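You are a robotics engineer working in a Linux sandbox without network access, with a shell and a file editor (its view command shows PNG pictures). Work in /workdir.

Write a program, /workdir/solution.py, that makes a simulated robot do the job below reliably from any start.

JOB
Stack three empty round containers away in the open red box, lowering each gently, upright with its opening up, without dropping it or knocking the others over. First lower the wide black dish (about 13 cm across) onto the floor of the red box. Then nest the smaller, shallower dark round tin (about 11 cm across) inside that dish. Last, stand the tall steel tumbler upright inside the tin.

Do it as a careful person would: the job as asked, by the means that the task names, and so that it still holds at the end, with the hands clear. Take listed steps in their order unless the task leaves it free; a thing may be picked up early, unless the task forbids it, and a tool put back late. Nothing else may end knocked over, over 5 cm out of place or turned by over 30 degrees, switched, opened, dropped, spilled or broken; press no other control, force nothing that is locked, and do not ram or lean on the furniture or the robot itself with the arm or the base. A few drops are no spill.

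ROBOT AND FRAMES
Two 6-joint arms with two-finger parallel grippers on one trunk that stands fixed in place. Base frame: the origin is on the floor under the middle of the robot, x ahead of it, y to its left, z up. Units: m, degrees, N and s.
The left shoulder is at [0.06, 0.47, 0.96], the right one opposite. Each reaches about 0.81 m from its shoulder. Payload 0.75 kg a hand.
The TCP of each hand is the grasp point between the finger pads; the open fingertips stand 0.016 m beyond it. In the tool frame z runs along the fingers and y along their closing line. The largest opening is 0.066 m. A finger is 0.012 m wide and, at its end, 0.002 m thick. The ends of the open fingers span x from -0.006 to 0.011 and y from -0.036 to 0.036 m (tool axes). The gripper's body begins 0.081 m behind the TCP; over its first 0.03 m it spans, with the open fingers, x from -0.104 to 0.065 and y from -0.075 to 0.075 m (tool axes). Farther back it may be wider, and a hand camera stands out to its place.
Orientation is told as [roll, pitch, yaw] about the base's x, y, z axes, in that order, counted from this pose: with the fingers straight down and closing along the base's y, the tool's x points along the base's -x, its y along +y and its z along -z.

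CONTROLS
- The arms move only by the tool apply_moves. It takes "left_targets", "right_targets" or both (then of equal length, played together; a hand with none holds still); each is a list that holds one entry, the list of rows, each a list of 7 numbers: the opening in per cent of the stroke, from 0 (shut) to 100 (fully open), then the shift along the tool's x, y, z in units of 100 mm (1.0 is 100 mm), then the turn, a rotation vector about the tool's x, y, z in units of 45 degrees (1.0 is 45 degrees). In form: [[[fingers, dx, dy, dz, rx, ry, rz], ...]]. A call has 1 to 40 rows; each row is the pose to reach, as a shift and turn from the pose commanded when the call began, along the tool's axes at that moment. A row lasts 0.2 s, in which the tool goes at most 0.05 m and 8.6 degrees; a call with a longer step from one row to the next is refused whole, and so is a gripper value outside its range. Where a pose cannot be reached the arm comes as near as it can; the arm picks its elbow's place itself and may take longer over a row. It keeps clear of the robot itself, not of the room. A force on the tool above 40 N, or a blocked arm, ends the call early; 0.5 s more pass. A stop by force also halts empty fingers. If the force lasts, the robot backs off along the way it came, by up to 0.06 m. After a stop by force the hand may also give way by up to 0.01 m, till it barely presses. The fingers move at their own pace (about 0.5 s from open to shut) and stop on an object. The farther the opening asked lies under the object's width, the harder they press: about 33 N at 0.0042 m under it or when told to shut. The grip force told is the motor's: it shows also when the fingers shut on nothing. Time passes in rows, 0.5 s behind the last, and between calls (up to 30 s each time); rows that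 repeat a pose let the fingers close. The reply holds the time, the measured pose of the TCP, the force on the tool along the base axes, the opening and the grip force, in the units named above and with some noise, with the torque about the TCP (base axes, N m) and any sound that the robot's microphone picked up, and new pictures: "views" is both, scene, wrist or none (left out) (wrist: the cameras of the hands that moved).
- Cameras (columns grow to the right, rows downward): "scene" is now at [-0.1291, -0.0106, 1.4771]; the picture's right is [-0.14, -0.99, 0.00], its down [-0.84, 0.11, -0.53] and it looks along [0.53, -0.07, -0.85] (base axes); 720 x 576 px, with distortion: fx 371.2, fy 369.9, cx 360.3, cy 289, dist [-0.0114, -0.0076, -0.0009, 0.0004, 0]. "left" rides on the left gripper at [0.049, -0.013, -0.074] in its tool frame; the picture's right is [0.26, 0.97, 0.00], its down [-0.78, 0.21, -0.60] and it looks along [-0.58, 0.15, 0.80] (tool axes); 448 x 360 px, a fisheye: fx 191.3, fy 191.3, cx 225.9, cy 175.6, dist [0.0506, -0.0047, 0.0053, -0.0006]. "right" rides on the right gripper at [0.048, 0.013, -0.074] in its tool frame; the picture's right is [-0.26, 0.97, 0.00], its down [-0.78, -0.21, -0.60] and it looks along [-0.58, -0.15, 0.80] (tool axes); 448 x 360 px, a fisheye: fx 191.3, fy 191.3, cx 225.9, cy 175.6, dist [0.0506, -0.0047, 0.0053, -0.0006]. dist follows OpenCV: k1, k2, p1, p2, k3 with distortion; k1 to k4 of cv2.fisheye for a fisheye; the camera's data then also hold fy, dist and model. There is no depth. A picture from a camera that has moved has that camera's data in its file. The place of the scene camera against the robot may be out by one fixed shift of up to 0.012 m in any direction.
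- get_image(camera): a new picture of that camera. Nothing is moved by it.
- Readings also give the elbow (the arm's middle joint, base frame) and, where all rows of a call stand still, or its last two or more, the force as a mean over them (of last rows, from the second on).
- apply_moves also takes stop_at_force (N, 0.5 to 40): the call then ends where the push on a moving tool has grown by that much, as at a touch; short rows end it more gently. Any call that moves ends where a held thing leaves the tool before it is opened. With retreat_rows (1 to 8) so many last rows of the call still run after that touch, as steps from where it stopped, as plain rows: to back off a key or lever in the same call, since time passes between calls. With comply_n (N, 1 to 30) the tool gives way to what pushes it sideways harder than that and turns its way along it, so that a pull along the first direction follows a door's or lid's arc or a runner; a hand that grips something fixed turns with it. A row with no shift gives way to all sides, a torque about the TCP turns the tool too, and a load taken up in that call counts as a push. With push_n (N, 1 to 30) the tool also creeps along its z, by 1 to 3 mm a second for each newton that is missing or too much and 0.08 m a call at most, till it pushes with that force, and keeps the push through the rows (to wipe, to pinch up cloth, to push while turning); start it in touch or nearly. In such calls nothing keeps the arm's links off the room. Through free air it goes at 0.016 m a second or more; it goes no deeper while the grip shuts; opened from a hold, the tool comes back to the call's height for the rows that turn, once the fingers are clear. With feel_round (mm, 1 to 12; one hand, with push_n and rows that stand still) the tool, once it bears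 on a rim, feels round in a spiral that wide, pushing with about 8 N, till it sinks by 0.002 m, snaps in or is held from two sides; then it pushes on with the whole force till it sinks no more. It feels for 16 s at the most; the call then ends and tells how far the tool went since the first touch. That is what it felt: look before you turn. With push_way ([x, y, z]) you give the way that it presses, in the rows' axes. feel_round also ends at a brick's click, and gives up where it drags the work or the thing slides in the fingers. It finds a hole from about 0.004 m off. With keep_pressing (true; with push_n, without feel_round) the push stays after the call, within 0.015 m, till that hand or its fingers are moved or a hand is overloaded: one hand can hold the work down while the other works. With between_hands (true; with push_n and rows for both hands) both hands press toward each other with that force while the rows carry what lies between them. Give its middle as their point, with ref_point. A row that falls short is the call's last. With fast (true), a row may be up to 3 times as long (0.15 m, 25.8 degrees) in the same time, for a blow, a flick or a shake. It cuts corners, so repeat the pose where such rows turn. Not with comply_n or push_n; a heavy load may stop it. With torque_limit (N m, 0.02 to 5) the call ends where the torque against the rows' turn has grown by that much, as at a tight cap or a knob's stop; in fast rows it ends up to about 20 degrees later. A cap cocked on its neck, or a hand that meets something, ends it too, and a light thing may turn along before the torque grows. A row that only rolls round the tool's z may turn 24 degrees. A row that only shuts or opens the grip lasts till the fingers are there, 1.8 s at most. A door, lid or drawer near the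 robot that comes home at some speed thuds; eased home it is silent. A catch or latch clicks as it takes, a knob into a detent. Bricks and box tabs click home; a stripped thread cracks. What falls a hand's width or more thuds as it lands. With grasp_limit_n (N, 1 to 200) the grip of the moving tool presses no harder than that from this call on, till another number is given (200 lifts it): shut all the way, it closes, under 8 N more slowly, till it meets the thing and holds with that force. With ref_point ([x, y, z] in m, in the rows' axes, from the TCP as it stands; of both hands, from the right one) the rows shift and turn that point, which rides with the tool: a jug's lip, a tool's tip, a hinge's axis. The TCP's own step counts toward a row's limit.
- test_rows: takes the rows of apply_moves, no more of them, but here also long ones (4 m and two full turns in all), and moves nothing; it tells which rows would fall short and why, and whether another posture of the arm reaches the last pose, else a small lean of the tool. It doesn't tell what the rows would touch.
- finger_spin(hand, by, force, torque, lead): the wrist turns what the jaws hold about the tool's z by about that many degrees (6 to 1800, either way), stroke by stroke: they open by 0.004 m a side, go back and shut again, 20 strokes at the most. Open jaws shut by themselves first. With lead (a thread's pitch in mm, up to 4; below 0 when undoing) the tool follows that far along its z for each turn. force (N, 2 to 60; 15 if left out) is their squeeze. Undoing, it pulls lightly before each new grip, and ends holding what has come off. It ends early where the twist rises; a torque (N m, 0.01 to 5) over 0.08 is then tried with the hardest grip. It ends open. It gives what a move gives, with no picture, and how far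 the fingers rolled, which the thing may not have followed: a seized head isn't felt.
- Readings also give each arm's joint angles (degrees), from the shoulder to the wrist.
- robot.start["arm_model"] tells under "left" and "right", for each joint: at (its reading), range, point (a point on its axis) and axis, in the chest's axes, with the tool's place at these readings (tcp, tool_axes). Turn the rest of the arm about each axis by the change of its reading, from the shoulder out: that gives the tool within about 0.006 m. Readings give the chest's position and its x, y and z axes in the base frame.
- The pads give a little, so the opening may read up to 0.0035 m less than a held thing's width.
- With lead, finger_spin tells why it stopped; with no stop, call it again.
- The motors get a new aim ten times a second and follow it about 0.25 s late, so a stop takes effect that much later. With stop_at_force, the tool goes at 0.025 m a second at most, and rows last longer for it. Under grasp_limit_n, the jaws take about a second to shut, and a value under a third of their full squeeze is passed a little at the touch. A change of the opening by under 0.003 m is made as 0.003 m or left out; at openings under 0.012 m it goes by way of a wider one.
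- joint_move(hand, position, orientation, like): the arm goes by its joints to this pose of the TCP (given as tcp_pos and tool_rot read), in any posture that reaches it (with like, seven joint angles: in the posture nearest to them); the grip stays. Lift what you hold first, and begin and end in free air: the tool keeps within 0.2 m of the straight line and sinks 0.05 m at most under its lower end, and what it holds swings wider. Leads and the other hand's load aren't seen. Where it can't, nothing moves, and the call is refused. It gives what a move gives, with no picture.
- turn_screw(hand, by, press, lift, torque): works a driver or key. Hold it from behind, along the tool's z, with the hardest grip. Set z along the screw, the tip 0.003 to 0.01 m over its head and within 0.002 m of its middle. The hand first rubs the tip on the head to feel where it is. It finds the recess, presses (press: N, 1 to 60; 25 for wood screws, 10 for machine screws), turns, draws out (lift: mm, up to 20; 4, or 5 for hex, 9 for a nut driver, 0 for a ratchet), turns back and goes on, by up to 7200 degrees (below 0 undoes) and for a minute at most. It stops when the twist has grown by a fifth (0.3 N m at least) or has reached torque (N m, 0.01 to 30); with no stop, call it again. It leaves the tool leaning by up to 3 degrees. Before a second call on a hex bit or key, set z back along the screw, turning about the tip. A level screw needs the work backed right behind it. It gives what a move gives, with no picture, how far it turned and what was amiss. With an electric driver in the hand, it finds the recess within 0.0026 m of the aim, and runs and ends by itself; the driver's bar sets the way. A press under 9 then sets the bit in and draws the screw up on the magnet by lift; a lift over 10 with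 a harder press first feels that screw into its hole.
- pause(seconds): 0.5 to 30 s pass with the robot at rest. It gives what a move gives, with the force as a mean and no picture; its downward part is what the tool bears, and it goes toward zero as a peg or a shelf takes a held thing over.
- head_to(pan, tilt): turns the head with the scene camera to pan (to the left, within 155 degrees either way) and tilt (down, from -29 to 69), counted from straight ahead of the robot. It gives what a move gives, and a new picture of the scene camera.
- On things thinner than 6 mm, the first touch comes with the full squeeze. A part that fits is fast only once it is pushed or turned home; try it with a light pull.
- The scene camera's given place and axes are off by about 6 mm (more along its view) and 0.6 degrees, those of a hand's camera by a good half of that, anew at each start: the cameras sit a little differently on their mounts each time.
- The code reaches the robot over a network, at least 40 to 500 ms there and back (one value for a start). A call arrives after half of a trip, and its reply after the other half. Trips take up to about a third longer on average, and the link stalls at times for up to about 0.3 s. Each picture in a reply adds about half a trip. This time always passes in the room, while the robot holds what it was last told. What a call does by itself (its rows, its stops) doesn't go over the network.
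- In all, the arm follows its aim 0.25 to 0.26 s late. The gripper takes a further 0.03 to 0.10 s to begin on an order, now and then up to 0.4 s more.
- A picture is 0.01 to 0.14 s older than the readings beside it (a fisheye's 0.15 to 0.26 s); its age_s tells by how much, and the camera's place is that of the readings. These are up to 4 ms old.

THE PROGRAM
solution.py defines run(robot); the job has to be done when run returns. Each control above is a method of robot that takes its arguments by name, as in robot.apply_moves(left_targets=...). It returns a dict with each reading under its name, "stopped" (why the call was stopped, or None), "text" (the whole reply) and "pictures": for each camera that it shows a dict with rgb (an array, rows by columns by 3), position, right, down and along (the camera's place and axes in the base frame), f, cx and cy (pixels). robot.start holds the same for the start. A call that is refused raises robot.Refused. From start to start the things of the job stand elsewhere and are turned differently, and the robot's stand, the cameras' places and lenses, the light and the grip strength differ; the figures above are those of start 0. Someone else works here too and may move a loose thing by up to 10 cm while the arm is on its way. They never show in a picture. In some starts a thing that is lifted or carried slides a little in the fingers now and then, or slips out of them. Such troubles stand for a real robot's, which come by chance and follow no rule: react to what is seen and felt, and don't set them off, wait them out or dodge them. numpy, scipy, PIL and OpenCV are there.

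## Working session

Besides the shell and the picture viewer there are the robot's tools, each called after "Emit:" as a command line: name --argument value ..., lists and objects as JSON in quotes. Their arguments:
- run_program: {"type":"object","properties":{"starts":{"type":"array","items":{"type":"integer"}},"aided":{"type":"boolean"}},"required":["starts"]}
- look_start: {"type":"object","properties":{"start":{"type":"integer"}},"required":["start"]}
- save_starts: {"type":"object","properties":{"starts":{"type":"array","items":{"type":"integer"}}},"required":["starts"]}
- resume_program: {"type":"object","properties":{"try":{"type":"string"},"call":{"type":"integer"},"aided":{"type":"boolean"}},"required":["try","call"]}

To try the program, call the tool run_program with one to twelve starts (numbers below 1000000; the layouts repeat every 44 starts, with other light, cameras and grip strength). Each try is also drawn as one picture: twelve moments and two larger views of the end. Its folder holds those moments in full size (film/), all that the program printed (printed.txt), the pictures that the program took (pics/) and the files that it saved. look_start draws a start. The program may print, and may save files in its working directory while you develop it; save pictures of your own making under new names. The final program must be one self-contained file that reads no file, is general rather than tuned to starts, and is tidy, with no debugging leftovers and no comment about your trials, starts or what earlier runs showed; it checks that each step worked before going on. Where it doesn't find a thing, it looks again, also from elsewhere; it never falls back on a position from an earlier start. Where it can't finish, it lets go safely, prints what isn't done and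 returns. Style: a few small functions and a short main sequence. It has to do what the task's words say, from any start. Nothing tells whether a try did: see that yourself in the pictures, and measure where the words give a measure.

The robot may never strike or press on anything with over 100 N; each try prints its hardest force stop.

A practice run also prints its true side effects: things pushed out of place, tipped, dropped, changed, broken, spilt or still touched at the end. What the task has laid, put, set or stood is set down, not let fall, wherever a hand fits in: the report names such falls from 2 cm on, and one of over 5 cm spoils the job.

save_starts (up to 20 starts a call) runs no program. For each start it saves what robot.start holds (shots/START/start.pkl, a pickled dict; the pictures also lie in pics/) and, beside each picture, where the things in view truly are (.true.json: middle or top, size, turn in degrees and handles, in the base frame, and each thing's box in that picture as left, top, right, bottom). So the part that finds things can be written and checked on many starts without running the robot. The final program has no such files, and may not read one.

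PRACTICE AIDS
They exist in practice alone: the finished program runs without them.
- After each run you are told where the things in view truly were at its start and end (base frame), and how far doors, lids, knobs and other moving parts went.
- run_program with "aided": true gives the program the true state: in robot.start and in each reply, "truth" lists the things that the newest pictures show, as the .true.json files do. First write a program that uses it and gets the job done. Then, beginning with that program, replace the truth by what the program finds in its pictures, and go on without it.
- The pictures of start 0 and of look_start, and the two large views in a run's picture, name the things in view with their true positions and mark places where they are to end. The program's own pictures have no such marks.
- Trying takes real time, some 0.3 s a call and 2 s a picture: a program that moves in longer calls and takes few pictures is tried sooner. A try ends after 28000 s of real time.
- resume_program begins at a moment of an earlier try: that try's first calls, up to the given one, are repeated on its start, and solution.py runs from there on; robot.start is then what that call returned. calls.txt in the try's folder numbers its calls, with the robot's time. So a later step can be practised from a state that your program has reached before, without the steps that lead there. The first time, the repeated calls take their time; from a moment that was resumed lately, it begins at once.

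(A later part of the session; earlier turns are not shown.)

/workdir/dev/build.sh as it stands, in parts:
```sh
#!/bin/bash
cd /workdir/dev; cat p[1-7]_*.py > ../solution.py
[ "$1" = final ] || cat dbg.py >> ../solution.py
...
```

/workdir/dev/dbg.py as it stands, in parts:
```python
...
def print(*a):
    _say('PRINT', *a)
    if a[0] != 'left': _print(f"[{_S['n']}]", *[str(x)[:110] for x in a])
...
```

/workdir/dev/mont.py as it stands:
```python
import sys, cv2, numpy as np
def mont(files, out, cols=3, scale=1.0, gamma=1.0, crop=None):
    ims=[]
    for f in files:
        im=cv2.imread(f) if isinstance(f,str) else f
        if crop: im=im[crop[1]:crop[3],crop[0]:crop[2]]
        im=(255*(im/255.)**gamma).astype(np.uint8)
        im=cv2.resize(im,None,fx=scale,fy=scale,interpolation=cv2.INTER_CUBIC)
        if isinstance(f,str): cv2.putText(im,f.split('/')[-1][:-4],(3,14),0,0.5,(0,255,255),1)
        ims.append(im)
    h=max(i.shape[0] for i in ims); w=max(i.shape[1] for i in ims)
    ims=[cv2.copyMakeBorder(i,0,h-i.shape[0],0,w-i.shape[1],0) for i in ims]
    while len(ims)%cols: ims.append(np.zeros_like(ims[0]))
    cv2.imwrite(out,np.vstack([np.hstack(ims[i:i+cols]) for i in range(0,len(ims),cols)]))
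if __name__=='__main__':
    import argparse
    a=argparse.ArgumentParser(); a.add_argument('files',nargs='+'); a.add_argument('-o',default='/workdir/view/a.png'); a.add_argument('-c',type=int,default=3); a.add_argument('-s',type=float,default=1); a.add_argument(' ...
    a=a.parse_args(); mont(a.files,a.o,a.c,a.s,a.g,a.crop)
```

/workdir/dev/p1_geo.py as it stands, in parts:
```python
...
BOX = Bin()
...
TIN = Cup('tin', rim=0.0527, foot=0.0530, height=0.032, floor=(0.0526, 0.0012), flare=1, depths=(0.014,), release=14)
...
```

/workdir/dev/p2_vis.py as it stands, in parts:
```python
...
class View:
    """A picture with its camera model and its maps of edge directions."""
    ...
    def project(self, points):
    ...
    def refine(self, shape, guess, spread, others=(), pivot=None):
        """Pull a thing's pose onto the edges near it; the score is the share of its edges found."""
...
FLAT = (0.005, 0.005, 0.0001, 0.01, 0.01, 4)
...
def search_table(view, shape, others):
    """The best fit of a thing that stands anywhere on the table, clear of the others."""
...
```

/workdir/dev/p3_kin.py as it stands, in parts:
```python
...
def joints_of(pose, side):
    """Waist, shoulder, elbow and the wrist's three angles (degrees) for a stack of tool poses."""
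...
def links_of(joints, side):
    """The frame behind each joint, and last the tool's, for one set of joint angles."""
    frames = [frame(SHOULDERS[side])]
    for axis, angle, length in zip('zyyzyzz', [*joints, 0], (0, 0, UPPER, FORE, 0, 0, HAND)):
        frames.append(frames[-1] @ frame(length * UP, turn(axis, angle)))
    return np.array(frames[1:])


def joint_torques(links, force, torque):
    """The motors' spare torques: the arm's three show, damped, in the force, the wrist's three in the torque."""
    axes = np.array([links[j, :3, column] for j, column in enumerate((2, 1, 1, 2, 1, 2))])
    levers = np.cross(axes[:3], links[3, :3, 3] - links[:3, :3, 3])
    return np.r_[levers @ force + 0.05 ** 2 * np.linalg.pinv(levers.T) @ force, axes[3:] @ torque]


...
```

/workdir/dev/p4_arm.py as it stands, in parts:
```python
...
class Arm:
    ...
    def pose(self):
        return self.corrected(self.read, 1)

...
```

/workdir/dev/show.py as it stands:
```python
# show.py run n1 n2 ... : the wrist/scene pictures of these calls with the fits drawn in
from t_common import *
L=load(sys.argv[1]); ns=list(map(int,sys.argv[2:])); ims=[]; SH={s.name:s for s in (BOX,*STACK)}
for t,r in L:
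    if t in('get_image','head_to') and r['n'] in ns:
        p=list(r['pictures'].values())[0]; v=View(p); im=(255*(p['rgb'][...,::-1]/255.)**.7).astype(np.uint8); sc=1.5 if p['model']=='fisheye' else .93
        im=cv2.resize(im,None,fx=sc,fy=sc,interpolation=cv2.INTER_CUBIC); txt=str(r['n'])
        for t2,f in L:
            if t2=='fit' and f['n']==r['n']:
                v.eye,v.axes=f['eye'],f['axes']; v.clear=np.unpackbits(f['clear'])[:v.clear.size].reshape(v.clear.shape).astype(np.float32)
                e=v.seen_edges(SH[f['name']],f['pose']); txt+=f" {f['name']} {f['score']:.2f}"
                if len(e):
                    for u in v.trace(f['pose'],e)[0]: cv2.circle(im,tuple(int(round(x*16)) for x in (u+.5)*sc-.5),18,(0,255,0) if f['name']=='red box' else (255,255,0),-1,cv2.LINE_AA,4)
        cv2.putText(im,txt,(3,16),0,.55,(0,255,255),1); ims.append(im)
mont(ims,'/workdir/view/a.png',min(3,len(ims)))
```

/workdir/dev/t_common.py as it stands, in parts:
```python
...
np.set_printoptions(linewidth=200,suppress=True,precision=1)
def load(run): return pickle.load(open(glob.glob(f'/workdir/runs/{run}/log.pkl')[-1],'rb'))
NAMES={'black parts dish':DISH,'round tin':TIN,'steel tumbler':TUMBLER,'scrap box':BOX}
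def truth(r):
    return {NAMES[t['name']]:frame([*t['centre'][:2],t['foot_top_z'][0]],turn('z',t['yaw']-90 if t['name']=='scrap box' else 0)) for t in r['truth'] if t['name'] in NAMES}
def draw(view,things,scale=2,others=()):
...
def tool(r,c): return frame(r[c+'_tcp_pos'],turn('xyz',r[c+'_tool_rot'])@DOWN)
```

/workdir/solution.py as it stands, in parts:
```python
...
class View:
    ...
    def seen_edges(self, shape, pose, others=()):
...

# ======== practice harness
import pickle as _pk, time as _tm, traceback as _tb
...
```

```bash
cd /workdir/dev; cat > t22.py <<'E'
# shoulder torque beyond friction along each descent
from t_common import *
for run in sys.argv[1:]:
    L=load(run); row=[]; last=0
    for t,r in L:
        if t=='step':
            a=(r['aim']-r['before'])[2,3]; g=(r['read']-r['before'])[2,3]
            if -0.0165<a<-0.002:
                if r['n']-last>2 and row: print(' '.join(row)); row=[]
                if not row: row.append(f"{run[4:]}:{r['n']} q3={joints_of(r['read'][None],r['side'])[0][2]:.0f} idle {r['idle'][1]:.1f} w{1000*r['width']:.0f}|")
                row.append(f"{1000*(g-a):.0f}/{r['torque'][1]:.1f}"); last=r['n']
    print(' '.join(row))
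E
python t22.py 013_start0 013_start1 013_start2 013_start5 012_start3 | awk 'NF>7'
```

```text
start0:22 q3=89 idle 1.2 w30| 0/-2.2 -0/-1.8 -1/-2.1 0/-2.3 0/-1.9
start0:35 q3=21 idle 1.2 w4| 1/-2.4 -1/-1.4 -5/1.6 3/0.1 -1/-1.3 2/-1.6 -2/1.1 3/-1.8 1/-1.8 1/-1.7 0/-1.9 2/-3.2 1/-4.2 -0/-4.2 2/-5.1 4/-7.5 4/-9.9
start0:72 q3=38 idle 1.2 w30| -6/1.3 2/-2.5 0/-2.4 1/-1.8
start0:84 q3=57 idle 1.2 w3| 2/-2.5 1/-2.1 1/-1.8 -2/-2.3 0/-1.9 -0/-2.2 1/-1.9 0/3.7 -2/-1.7 2/-2.0 -0/-2.0 -0/-3.2 2/-3.7 1/-4.2 1/-3.7 2/-6.5 4/-9.2
start0:131 q3=90 idle 1.7 w30| -0/-1.9 1/-1.9 -1/-1.9 -0/-2.4
start0:144 q3=39 idle 1.7 w2| -10/2.3 -0/-2.2 -1/-1.9 2/-2.6 -1/-2.2 -2/1.0 2/-2.4 -0/-1.6 1/-2.1 -3/-2.6 1/-2.5 0/-2.1 -2/-2.1 1/-2.4
start0:174 q3=56 idle 1.2 w30| -0/-2.4 1/-2.6 -1/-2.2 0/-2.8 -1/-2.2
start0:188 q3=45 idle 1.2 w3| -1/1.0 1/-0.1 1/-0.4 2/-1.6 -1/-1.8 1/-2.3 9/-1.9
start0:204 q3=41 idle 1.2 w3| 2/-0.5 -3/1.1 1/-1.4 -0/-2.2 1/-1.9 -1/-2.0 -1/-1.7 1/-2.0 0/-1.9 1/-2.1 1/-1.9 -1/-2.1 -1/-2.2 1/-3.1 3/-4.2 3/-5.3
start1:31 q3=106 idle -0.2 w30| 0/-2.2 0/-1.8 -1/-1.7 -0/-2.2
start1:51 q3=63 idle -0.2 w4| -5/4.5 3/3.9 -2/4.3 -1/-1.8 1/-1.9 -0/-1.6 0/-1.7 -0/-2.0 1/-1.6 0/-2.2 2/-3.1 2/-3.2 0/-4.2 -0/-3.9 0/-3.8 1/-4.4 3/-6.7 3/-9.7
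start1:85 q3=41 idle -0.2 w30| -3/-2.0 3/-3.5 1/-3.1 1/-2.3 2/-2.6 5/-3.1
start1:101 q3=69 idle -0.2 w3| 3/-2.2 0/-2.2 -1/-2.0 -0/-2.6 1/-2.3 -1/-1.9 1/-2.2 -1/-2.2 1/-2.1 -0/-2.5 -0/-2.2 0/-2.1 1/-2.6 0/-3.1 2/-3.2 1/-4.2
start1:133 q3=80 idle 1.8 w30| -0/-2.1 0/-2.4 -0/-2.6 0/-2.3 1/-2.5
start1:146 q3=39 idle 1.8 w3| 0/1.0 -4/1.6 -4/0.4 -1/0.9 -0/-2.4 -1/-2.3 -0/-2.0 1/-2.0 -3/-2.3 1/-2.3 -0/-2.3 0/-2.4 -1/-3.3
start1:176 q3=60 idle -0.2 w30| -1/-2.2 0/-2.9 -1/-2.3 0/-2.3
start1:188 q3=60 idle -0.2 w2| -1/-2.0 1/3.5 1/-1.9 -0/-2.2 -0/-1.7 1/-2.0 -0/-1.7 0/-1.7 -0/-1.7 1/-2.1 0/-2.0 0/-1.9 -1/-2.0 -1/-2.1
start2:39 q3=53 idle 1.4 w30| 1/-2.7 -0/-2.5 -1/-2.5 -2/-2.5
start2:51 q3=56 idle 1.4 w4| -2/-1.0 1/-1.5 1/4.4 4/-2.1 0/-1.6 -0/-1.7 -0/-1.4 -1/-1.9 0/-1.8 -0/-1.4 1/-1.7 -2/-2.2 1/-1.4 1/-2.3 2/-2.8 0/-3.1
start2:152 q3=87 idle 1.4 w30| 0/-2.1 0/-2.8 -1/-2.6 -1/-2.4
start2:164 q3=64 idle 1.4 w2| -0/-1.9 1/-1.8 1/-2.5 -2/-1.7 2/-1.7 -0/-2.0 1/-2.5 0/-2.1 1/-2.2 -0/-2.7 -1/-2.9 -0/-1.8 1/-2.4 2/-3.3 3/-4.3
start5:23 q3=114 idle -1.4 w30| 0/-2.0 1/-2.2 -0/-2.0 0/-2.1 -0/-2.0
start5:51 q3=61 idle -1.4 w4| -3/4.5 -0/4.5 -2/-1.8 -0/-1.7 1/-1.7 -0/-1.8 0/-1.6 2/-3.2 5/-4.8 4/-6.4 -1/-5.3 2/-5.5 4/-8.7
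start3:24 q3=106 idle 1.3 w30| 0/-1.8 0/-1.9 -0/-2.1 -0/-2.1
start3:38 q3=36 idle 1.4 w4| -5/2.4 -1/0.4 1/0.2
start3:46 q3=42 idle 1.4 w4| 2/-0.3 1/-1.4 -0/-2.2 0/-1.4 1/-1.4 -4/-1.4
start3:56 q3=48 idle 1.7 w4| 3/-1.4 3/-2.0 -0/-1.4 1/-1.9 0/-1.9 -0/-1.4 4/-1.5 -2/-1.8 1/-2.4 1/-3.1 9/-2.9
start3:82 q3=86 idle 1.1 w30| -2/-2.0 1/-2.3 -1/-2.6 1/-2.2
start3:100 q3=23 idle 1.0 w2| 5/-2.9 4/-2.8 -5/-2.5
start3:112 q3=24 idle 1.2 w2| -2/-1.9 7/-2.5 -0/-2.5 -2/-2.4 1/-2.8 5/-2.2 4/-1.9
start3:132 q3=102 idle 0.9 w30| 1/-2.2 -0/-2.4 -1/-2.0 0/-1.9
start3:149 q3=23 idle 1.2 w4| -1/-2.3 1/-1.9 -10/2.9
start3:158 q3=41 idle 1.9 w4| -3/1.6 -1/1.3 4/-2.6 1/-2.2
start3:165 q3=39 idle 0.5 w4| 2/-2.6 0/-2.5 -0/-2.4 -0/-2.4 2/-4.7 4/-4.8 4/-5.5
```

```bash
cd /workdir/runs; sed -n '/PICK right tin/,$p' 013_start2/trace.txt | cut -c1-220 | head -24; echo; sed -n '/\[45\]/,/\[80\]/p' 013_start5/trace.txt | cut -c1-240; cd ../dev; python show.py 013_start5 71 ; cp ../view/a.png ../view/b.png; python show.py 013_start2 82 88 98
```

```text
[187] PICK right tin [373.0  70.2 785.0] tooltilt 15.03 stretch 580.24 cl -108.24 q [ 58.0  70.0  37.0   5.0  59.0 -24.0] cpu 0.06
[189]  go r [373.0  70.2 936.1] calls 2 off [ 0.8  0.4  3.4  0.1 -0.1  0.2] lean 3.00
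[190]  grip 45 w 30.00 moved [-1.1  1.0 -3.0]
[191] PRINT Trying again: the tin has moved.
[193]  go r [ 280.0 -578.1 1080.0] calls 2 off [ 0.9 -1.5 -4.3  0.8  0.4 -0.1] lean 0.00
[194]  grip 100 w 65.90 moved [-0.3 -1.1  0.1]
[194] PRINT Not stacked: tin, tumbler.

[45]  go r [ 280.0 -578.1 1080.0] calls 1 off [-4.3  2.0  2.1  0.9 -0.7 -0.2] lean 0.00
[46] SURVEY red box [ 424.8 -129.9] off [ 2.8 -7.9] tin [524.8  36.6] off [ 5.8 -9.4] tumbler [389.5 177.1] off [ 6.5 -5.9] yaw -2.61 edge 0.30
[46] PLACE BOX [-0.0 -0.0  4.0] right dish [ 487.4 -148.1  796.1] tooltilt 11.39 stretch 517.43 cl 9.88 q [ 34.0  65.0  45.0   9.0  78.0 133.0] dip 0.00
[48]  go r [ 487.4 -148.1  940.0] calls 2 off [ 1.7  1.2 -4.0 -0.3 -0.1  0.1] lean 0.00
[50]   hold 0.73 change [ 0.0 -0.2  0.3  0.2  0.0  0.0] held true-est (box axes) [-16.8  -0.6 -13.6] tilt true 14 est 1.08 w 3.60
[50]   sight r red box 0.79 49 seen [-8.8  0.4 -7.0  0.3 -8.0 -0.7] err [33.3 -9.6  1.0  7.5 12.0  2.6] held true-est (box axes) [-25.6  -0.1 -19.3] tilt true 14 est 4.75 w 3.60
[52]  lower to 115.00 got 114.61 calls 2 off [-0.8  0.2] w 3.60
[53]   hold 0.74 change [-1.1  0.5 -2.8 -0.7 -2.2  0.1] held true-est (box axes) [-23.9   0.7 -20.6] tilt true 19 est 3.83 w 3.60
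[53]   sight r red box 0.62 29 seen [  7.4   5.1 -10.6   0.8   1.9   0.1] err [ 28.8 -13.4   8.9   7.0  11.8   2.0] held true-est (box axes) [-19.9   4.2 -27.7] tilt true 19 est 4.17 w 3.60
[57]  lower to 65.00 got 64.83 calls 4 off [-0.2 -0.3] w 3.60
[58]   hold 0.66 change [ 0.8  0.8 -1.0 -1.4  1.1 -0.0] held true-est (box axes) [-21.2   2.6 -30.0] tilt true 18 est 1.98 w 3.60
[65]  lower to -4.00 got 12.65 calls 7 off [-0.6  1.9] w 7.40
[66]  grip 20 w 13.40 moved [ -3.8  -2.2 -13.1]
[68] PRINT left 0.47 0.39 -8 1 -6
[69]  go r [ 480.7 -152.6  921.7] calls 1 off [-2.1 -0.3 -0.2  0.0 -0.0  0.2] lean 0.00
[70]  grip 100 w 66.00 moved [0.0 1.0 3.3]
[71] PRINT Trying again: the right hand does not see the red box.
[72]  go r [ 280.0 -578.1 1080.0] calls 1 off [-1.8 -0.1 -4.0  1.2  0.3 -0.4] lean 0.00
[80] PRINT Trying again: not found: dish.
```

```bash
cd /workdir/runs; sed -n '1,/\[45\]/p' 013_start5/trace.txt | grep -v ' go ' | cut -c1-240; cd ../dev; python show.py 013_start5 12 13 20 22 36 43 50 53 71
```

```text
[3] SURVEY red box [ 425.6 -129.6] off [ 3.6 -7.6] dish [ 448.7 -321.2] off [  5.7 -17.2] tin [524.6  36.9] off [ 5.6 -9.1] tumbler [389.7 177.0] off [ 6.7 -6.0] yaw -2.79 edge 0.30
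[7]   sight l tumbler 0.74 165 seen [-15.7   0.7   6.1  -0.3   2.8  -0.0] err [11.4 -1.2 -5.6  2.0 -1.8 -0.0]
[13] front -2.79 true -2.00
[14]   sight r red box 0.82 94 seen [-5.5  4.0  3.2  2.5  2.2 -2.5] err [ 3.2 -0.9 -2.9 -2.8  0.1  2.3]
[15] PICK right dish [ 401.4 -364.1  790.1] tooltilt 11.00 stretch 321.70 cl -102.40 q [  14.0   29.0  115.0   13.0   27.0 -133.0] cpu 1.62
[18]  grip 45 w 30.00 moved [0.6 0.9 0.6]
[20]   sight r dish 0.93 151 seen [-3.6  9.5 -1.8  1.5 -0.7 -0.0] err [ 5.4 -6.4 -1.0 -4.1  0.1  1.7]
[22]   sight r dish 0.82 123 seen [ 1.5  3.5 -2.2 -0.6 -1.4  0.0] err [  3.7 -10.3  -0.5  -3.3  -0.2   1.6]
[27]  lower to 0.00 got -0.38 calls 5 off [-0.0 -0.7] w 30.00
[28]  grip 0 w 3.60 moved [ 0.1  0.5 -0.4]
[30]   hold 0.72 change [ 0.7 -1.6  1.8  1.7 -0.0  0.2] held true-est (box axes) [-5.5  7.3  1.4] tilt true 1 est 2.79 w 3.60
[32]   hold 0.76 change [ 0.2 -0.3  0.8 -0.2 -0.1  0.1] held true-est (box axes) [-5.2  5.8  1.9] tilt true 1 est 2.55 w 3.60
[32] PLACE BOX [0.0 0.0 4.0] right dish [ 488.0 -147.9  798.0] tooltilt 9.45 stretch 561.20 cl 12.68 q [ 34.0  64.0  46.0   7.0  77.0 134.0] dip 0.00
[36]   hold 0.69 change [ 1.2 -0.3  2.5 -0.4  1.4  0.1] held true-est (box axes) [0.2 1.0 0.7] tilt true 4 est 1.32 w 3.60
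[36]   sight r red box 0.90 59 seen [ -5.4  -5.5  -8.2  -0.9 -10.1  -0.4] err [11.9 -7.5  3.0  1.0  4.6  1.9] held true-est (box axes) [ -5.5  -2.0 -10.2] tilt true 4 est 5.61 w 3.60
[37]  lower to 115.00 got 159.92 calls 1 off [-1.9 -0.3] w 3.60
[37] PRINT Trying again: the dish met something 0.160 m over its place.
[39] SURVEY red box [ 425.0 -129.9] off [ 3.0 -7.9] tin [524.9  36.9] off [ 5.9 -9.1] tumbler [389.8 177.1] off [ 6.8 -5.9] yaw -2.66 edge 0.30
[39] PLACE BOX [ 0.0 -0.0  4.0] right dish [ 488.5 -148.0  800.1] tooltilt 9.94 stretch 541.46 cl 13.88 q [ 35.0  65.0  43.0   6.0  80.0 135.0] dip 0.00
[43]   hold 0.70 change [-1.4  1.6 -2.4 -1.5 -2.1  0.1] held true-est (box axes) [ -7.0  -1.4 -11.4] tilt true 10 est 3.04 w 3.60
[43]   sight r red box 0.70 42 seen [-10.0   6.2   8.0  -0.9  -8.6  -0.6] err [23.1 -8.8  0.7  4.3  8.5  2.3] held true-est (box axes) [-16.6  -0.4 -14.8] tilt true 10 est 4.39 w 3.60
[44]  lower to 115.00 got 145.49 calls 1 off [-1.0 -0.6] w 3.60
[44] PRINT Trying again: the dish met something 0.145 m over its place.
```

View /workdir/view/a.png

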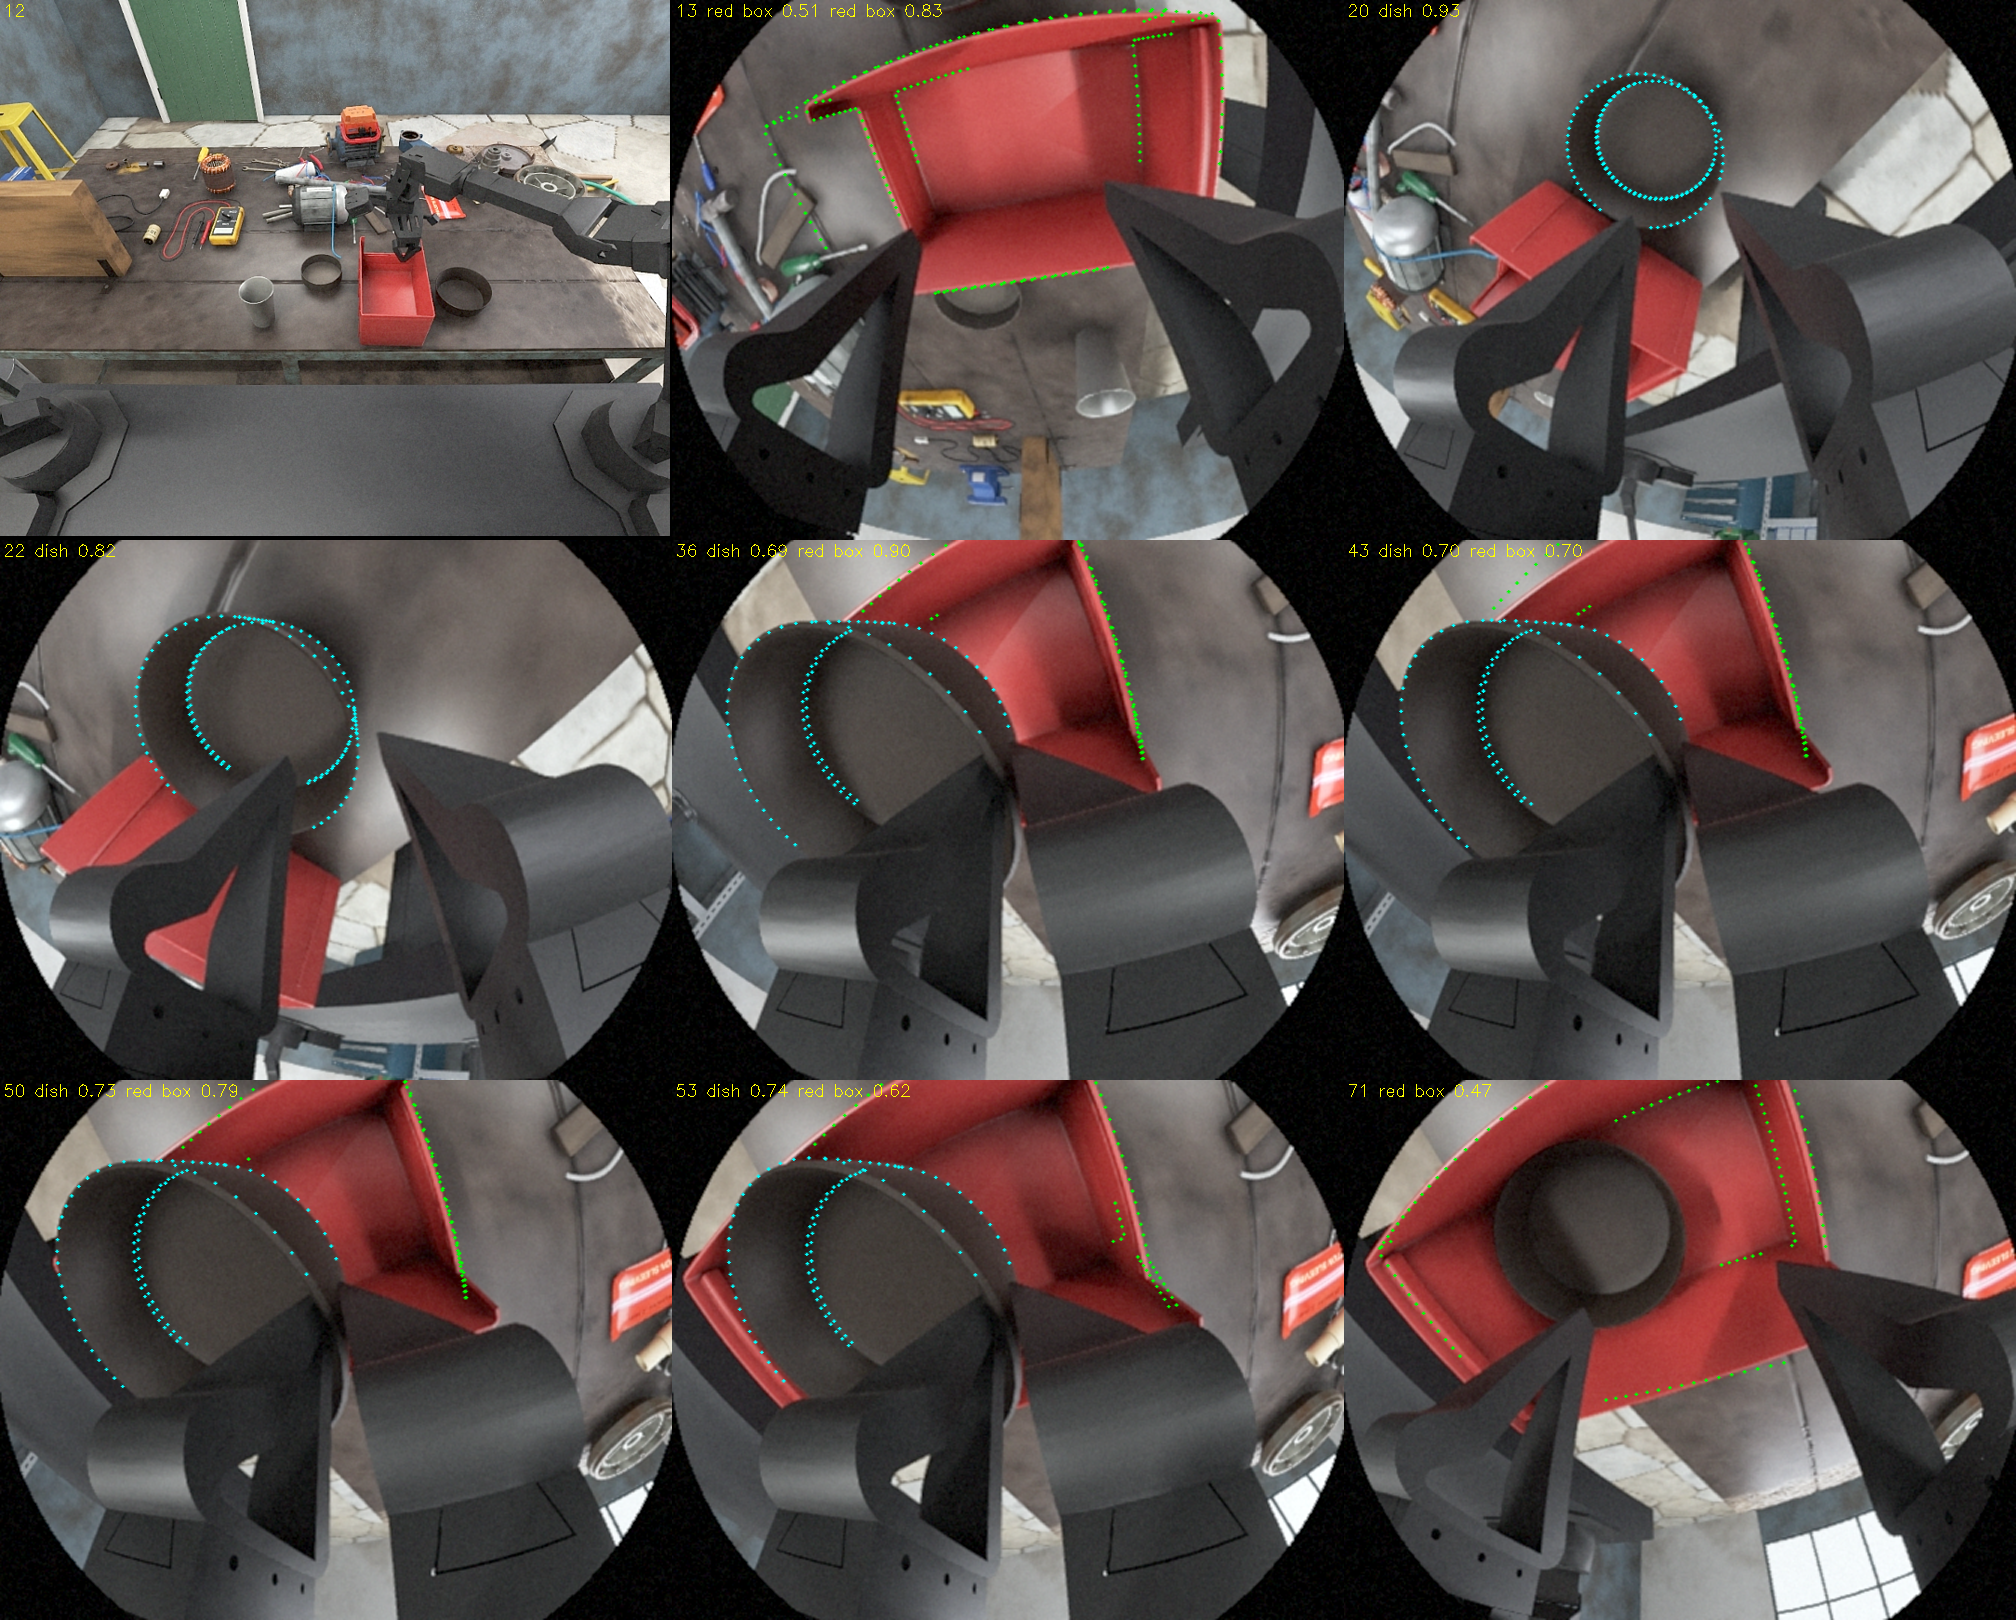

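```bash
cd /workdir/dev; cat > t23.py <<'E'
from t_common import *
L=load('013_start2'); ims=[]
for t,r in L:
    if t=='head_to': v=View(r['pictures']['scene']); B=search_table(v,BOX,[]); P=search_table(v,TIN,[(BOX,B.pose)]); n=r['n']; r0=r
    if t=='get_image' and r['n'] in (82,88,98) :
        w=View(r['pictures']['scene']); f=w.refine(TIN,P.pose,FLAT)
        print(n,P.score,P.pose[:3,3]*1000,truth(r0)[TIN][:3,3]*1000,r['n'],f.score,f.pose[:3,3]*1000,truth(r).get(TIN,np.eye(4))[:3,3]*1000)
        c=(v.project(P.pose[:3,3])*3).astype(int); im=draw(w,[(TIN,P.pose)],3)
        ims+= [im[max(0,c[1]-330):c[1]+130,max(0,c[0]-200):c[0]+330]]
mont(ims,'/workdir/view/a.png',3)
E
OMP_NUM_THREADS=1 python t23.py; grep -E 'PICK|PLACE|SURV' ../runs/013_start2/trace.txt | cut -c1-200 | head -12
```

```text
79 0.8561000744433449 [433.9 146.4 750. ] [423. 153. 750.] 82 0.8132569427925199 [433.4 145.9 750. ] [423. 153. 750.]
85 0.8670160284706433 [430.  143.9 750. ] [423. 153. 750.] 88 0.8385338300941741 [429.3 144.1 750. ] [423. 153. 750.]
95 0.86685798547117 [429.9 143.9 750. ] [423. 153. 750.] 98 0.8439215743015245 [429.1 144.2 750. ] [423. 153. 750.]
[3] SURVEY red box [ 475.8 -104.7] off [ 4.8 -7.7] dish [ 572.8 -364.9] off [ 1.8 -7.9] tin [430.0 143.6] off [ 7.0 -9.4] tumbler [558.6 303.4] off [  8.6 -10.6] yaw -171.43 edge 0.36
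[17] PICK right dish [ 509.9 -354.4  790.1] tooltilt 11.00 stretch 432.92 cl -102.41 q [ 17.0  43.0  89.0  -9.0  39.0 126.0] cpu 1.10
[32] SURVEY red box [ 476.0 -104.7] off [ 5.0 -7.7] dish [ 665.1 -362.8] off [ 2.1 -8.8] tin [430.0 143.8] off [ 7.0 -9.2] yaw -171.53 edge 0.36
[32] PICK right dish [ 609.1 -332.3  790.1] tooltilt 11.00 stretch 539.99 cl -102.41 q [ 17.0  60.0  55.0  -9.0  57.0 -44.0] cpu 1.01
[47] PLACE BOX [-0.0  0.0  4.0] right dish [410.2 -99.1 801.8] tooltilt 10.25 stretch 490.98 cl 11.34 q [ 50.0  49.0  73.0 -10.0  51.0 -32.0] dip 0.00
[79] SURVEY red box [ 479.3 -102.6] off [ 8.3 -5.6] tin [433.9 146.4] off [10.9 -6.6] tumbler [563.8 306.2] off [13.8 -7.8] dish [ 475.1 -100.9] off [ 9.1 -5.9] yaw -171.58 edge 0.36
[79] PICK left tin [384.5 163.4 784.0] tooltilt 1.00 stretch 438.65 cl -107.17 q [ -44.0   45.0   86.0    1.0   49.0 -119.0] cpu 1.90
[85] SURVEY red box [ 474.8 -104.0] off [ 3.8 -7.0] tin [430.0 143.9] off [ 7.0 -9.1] tumbler [558.9 303.3] off [  8.9 -10.7] dish [ 470.6 -102.4] off [ 4.6 -7.4] yaw -171.32 edge 0.36
[85] PICK left tin [381.1 162.2 784.0] tooltilt 1.00 stretch 436.94 cl -107.17 q [ -44.0   44.0   86.0    1.0   49.0 -118.0] cpu 1.79
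[95] SURVEY red box [ 474.9 -104.0] off [ 3.9 -7.0] tin [429.9 143.9] off [ 6.9 -9.1] dish [ 470.7 -102.4] off [ 4.7 -7.4] yaw -171.32 edge 0.36
[95] PICK left tin [381.1 162.2 784.0] tooltilt 1.00 stretch 436.94 cl -107.17 q [ -44.0   44.0   86.0    1.0   49.0 -118.0] cpu 2.19
[104] SURVEY red box [ 477.1 -102.5] off [ 6.1 -5.5] tin [432.7 146.2] off [ 9.7 -6.8] tumbler [563.4 305.8] off [13.4 -8.2] dish [ 472.9 -100.8] off [ 6.9 -5.8] yaw -171.65 edge 0.36
```

View /workdir/view/a.png

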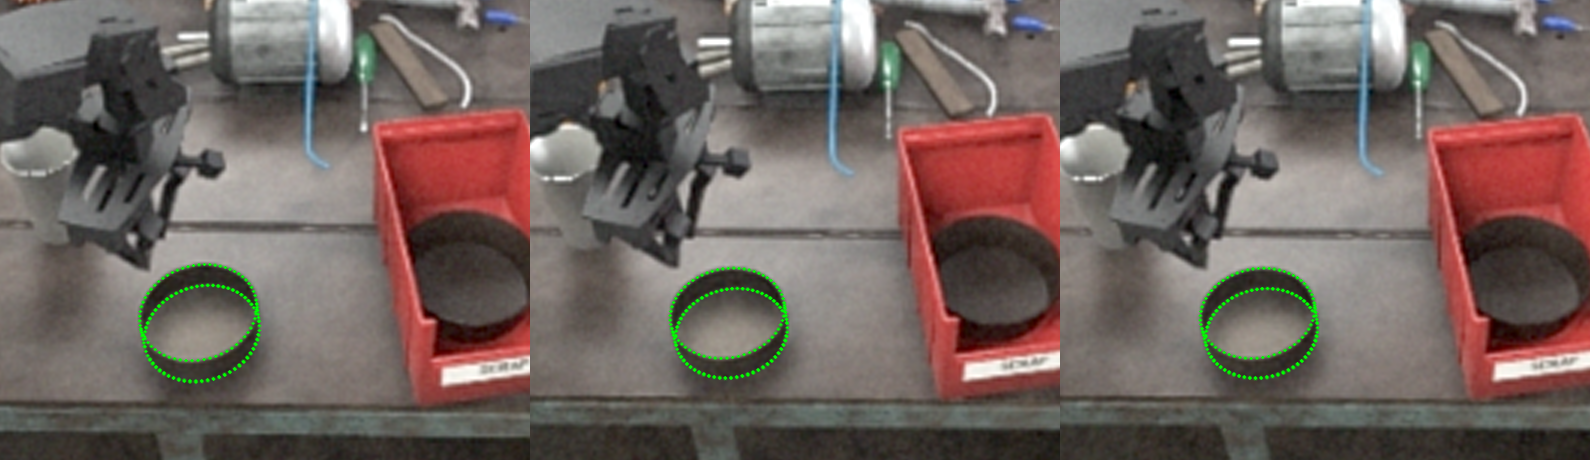

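```bash
cd /workdir/dev; cat > replay.py <<'E'
# replay(run, hooks): runs the run's own solution.py against its logged replies
import pickle, glob, numpy as np
class End(BaseException): pass
class Robot:
    class Refused(Exception): pass
    def __init__(s,L,upto): s.start=L[0][1]; s.calls=[(t,r) for t,r in L[1:] if 'kw' in r]; s.n=0; s.upto=upto
    def __getattr__(s,name):
        def call(**kw):
            if s.n>=min(len(s.calls),s.upto): raise End
            t,r=s.calls[s.n]; s.n+=1; s.last=r
            assert t==name,(s.n,t,name)
            return r
        return call
def prepare(run,upto=10**9):
    d=glob.glob(f'/workdir/runs/{run}')[-1]; L=pickle.load(open(d+'/log.pkl','rb'))
    G={}; exec(compile(open(d+'/solution.py').read().split('# ======== practice')[0],'sol','exec'),G); G['print']=lambda *a:None
    return G,Robot(L,upto)
def play(G,robot):
    try: G['run'](robot)
    except End: pass
E
cat > t24.py <<'E'
from replay import *
G,rb=prepare('013_start2',83); V=G['View']; f0=V.refine
def f(self,shape,guess,*a,**k):
    o=f0(self,shape,guess,*a,**k)
    if rb.n==82: print(shape.name,len(self.seen_edges(shape,guess,*a[1:2])),o.score,o.found,G['gap_between'](guess,o.pose))
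    return o
V.refine=f; play(G,rb)
E
OMP_NUM_THREADS=1 python t24.py
```

```text
red box 154 0.9516162460384859 146.54890188992684 (np.float64(0.0007665053645532313), np.float64(0.07080886998280553))
tin 175 0.7029899740766234 104.7455061374169 (np.float64(0.02031074275708632), np.float64(0.00992108321650086))
```

```bash
cd /workdir/dev; cat > calls.py <<'E'
from t_common import *
L=load(sys.argv[1]); a,b=int(sys.argv[2]),int(sys.argv[3])
for t,r in L:
    if t=='apply_moves' and a<=r['n']<=b:
        k=list(r['kw'])[0]; h=k.split('_')[0]; P=tool(r,h); q=joints_of(P[None],h)[0]; rows=np.array(r['kw'][k][0])
        print(r['n'],h[0],'pos',1000*P[:3,3],'q',q[:5],'tau',joint_torques(links_of(q,h),r[h+'_force'],r[h+'_ft_torque'])[[1,2,4]],'w %.1f'%(1000*r[h+'_grip_width']),'cmd',100*P[:3,:3]@rows[-1,1:4],len(rows),r.get('sound') or '')
E
python calls.py 013_start0 46 57; python calls.py 013_start0 98 106; python calls.py 013_start1 85 92;
```

```text
46 r pos [ 501.9 -161.2  809.1] q [34.1 65.6 39.8  2.2 82.9] tau [-1.7  1.8  0. ] w 3.8 cmd [ 2.4  1.1 -2.6] 6 
47 r pos [ 500.  -159.6  805.3] q [34.4 66.  39.9  2.2 82.6] tau [-1.9 -0.8  0.4] w 3.8 cmd [-4.1  1.4 -6.9] 3 
48 r pos [ 500.6 -159.1  803.4] q [34.4 66.  40.2  2.2 82. ] tau [-3.2 -2.9  0.6] w 3.8 cmd [ 0.  0. -4.] 2 
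49 r pos [ 500.7 -159.1  800.9] q [34.4 66.2 40.3  2.2 81.7] tau [-4.2 -1.3  0.6] w 3.8 cmd [-0. -0. -4.] 2 
50 r pos [ 500.2 -159.   796.8] q [34.4 66.7 40.1  2.4 81.6] tau [-4.2 -2.8  0.7] w 4.1 cmd [-0.5 -0.4 -3.9] 5 
51 r pos [ 498.5 -159.8  794.7] q [34.4 66.7 40.7  2.5 81.4] tau [-5.1 -0.9  0.4] w 4.1 cmd [-0.6 -0.4 -3.9] 5 
52 r pos [ 499.7 -159.5  794.4] q [34.3 66.9 40.2  2.4 81.5] tau [-7.5 -0.2  0. ] w 4.1 cmd [-0. -0. -4.] 5 
53 r pos [ 501.1 -158.4  794.3] q [34.3 67.1 39.8  2.5 81.4] tau [-9.9 -5.9  1. ] w 4.3 cmd [ 0.7  0.5 -4.1] 4 
54 r pos [ 501.1 -158.3  792.7] q [34.3 67.1 40.1  2.5 81. ] tau [ 0.6 -0.1  0. ] w 13.3 cmd [0. 0. 0.] 4 
55 r pos [ 498.9 -159.8  793.3] q [34.3 67.3 39.7  2.6 82.1] tau [ 2.3  2.1 -0.4] w 13.3 cmd [ 3.5  2.3 26.5] 6 
57 r pos [ 496.2 -160.9  905. ] q [ 34.4  62.6  27.3   2.5 100.8] tau [-2.   2.8 -0.5] w 13.3 cmd [-1.1 -0.5 99. ] 14 
98 r pos [ 440.9 -202.1  805.7] q [37.7 51.3 68.6 -6.5 69.9] tau [-3.7 -2.7  0.4] w 2.9 cmd [ 0.  0. -4.] 2 
99 r pos [ 441.1 -202.1  802.9] q [37.7 51.6 68.7 -6.5 69.6] tau [-4.2 -1.9  0.3] w 3.2 cmd [-0.  0. -4.] 2 
100 r pos [ 442.2 -202.1  800.2] q [37.6 51.9 68.7 -6.5 69. ] tau [-3.7 -2.6  0.3] w 3.2 cmd [ 0.  0. -4.] 2 
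101 r pos [ 442.5 -202.1  798.4] q [37.6 52.1 68.7 -6.6 68.7] tau [-6.5 -2.9  0.1] w 3.5 cmd [ 0.  0. -4.] 2 
102 r pos [ 443.5 -201.7  798.3] q [37.6 52.  68.8 -6.7 68.3] tau [-9.2 -5.2 -0.1] w 3.5 cmd [ 0.  0. -4.] 2 
103 r pos [ 443.4 -201.3  798.4] q [37.6 52.  68.8 -6.6 68.3] tau [ 0.3 -0.   0.1] w 9.0 cmd [0. 0. 0.] 4 
104 r pos [ 439.3 -204.5  799.8] q [37.6 52.2 68.4 -6.5 70.3] tau [ 1.5  2.8 -0.4] w 9.0 cmd [ 3.2  1.9 23.6] 5 
106 r pos [ 439.3 -205.   914.1] q [37.6 43.9 60.  -6.2 88. ] tau [ 3.4  2.5 -0.5] w 9.0 cmd [  1.2   1.8 124.1] 13 
85 r pos [406.3  43.6 838.9] q [54.  62.5 41.4  7.4 59.7] tau [-2.  -2.2  0.4] w 29.9 cmd [-2.2 -2.7 -5.5] 4 
87 r pos [409.8  48.1 827.6] q [54.  65.7 37.3  7.  61.6] tau [-3.5 -0.7  0.4] w 29.9 cmd [  3.6   5.8 -11.4] 16 
88 r pos [408.6  49.2 813.6] q [54.2 66.8 37.8  6.9 59.9] tau [-3.1 -2.3  0.4] w 29.9 cmd [ -2.9  -0.2 -16. ] 4 
89 r pos [406.8  48.5 799.2] q [54.4 67.4 39.4  6.8 57.6] tau [-2.3 -2.   0.4] w 29.9 cmd [ -1.6  -0.3 -14.9] 4 
90 r pos [407.1  50.  792. ] q [54.4 68.1 39.5  7.1 56.4] tau [-2.6 -1.2  0.4] w 29.9 cmd [ 1.8  1.8 -5.5] 6 
91 r pos [407.5  51.3 793.4] q [54.3 68.2 39.2  7.5 56.5] tau [-3.1 -1.9  0.5] w 29.9 cmd [ 1.2 -0.1  0.5] 5 
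92 r pos [407.6  51.1 791.6] q [54.3 68.5 39.   7.5 56.6] tau [-3.5 -0.7 -0. ] w 2.7 cmd [0. 0. 0.] 4 
```

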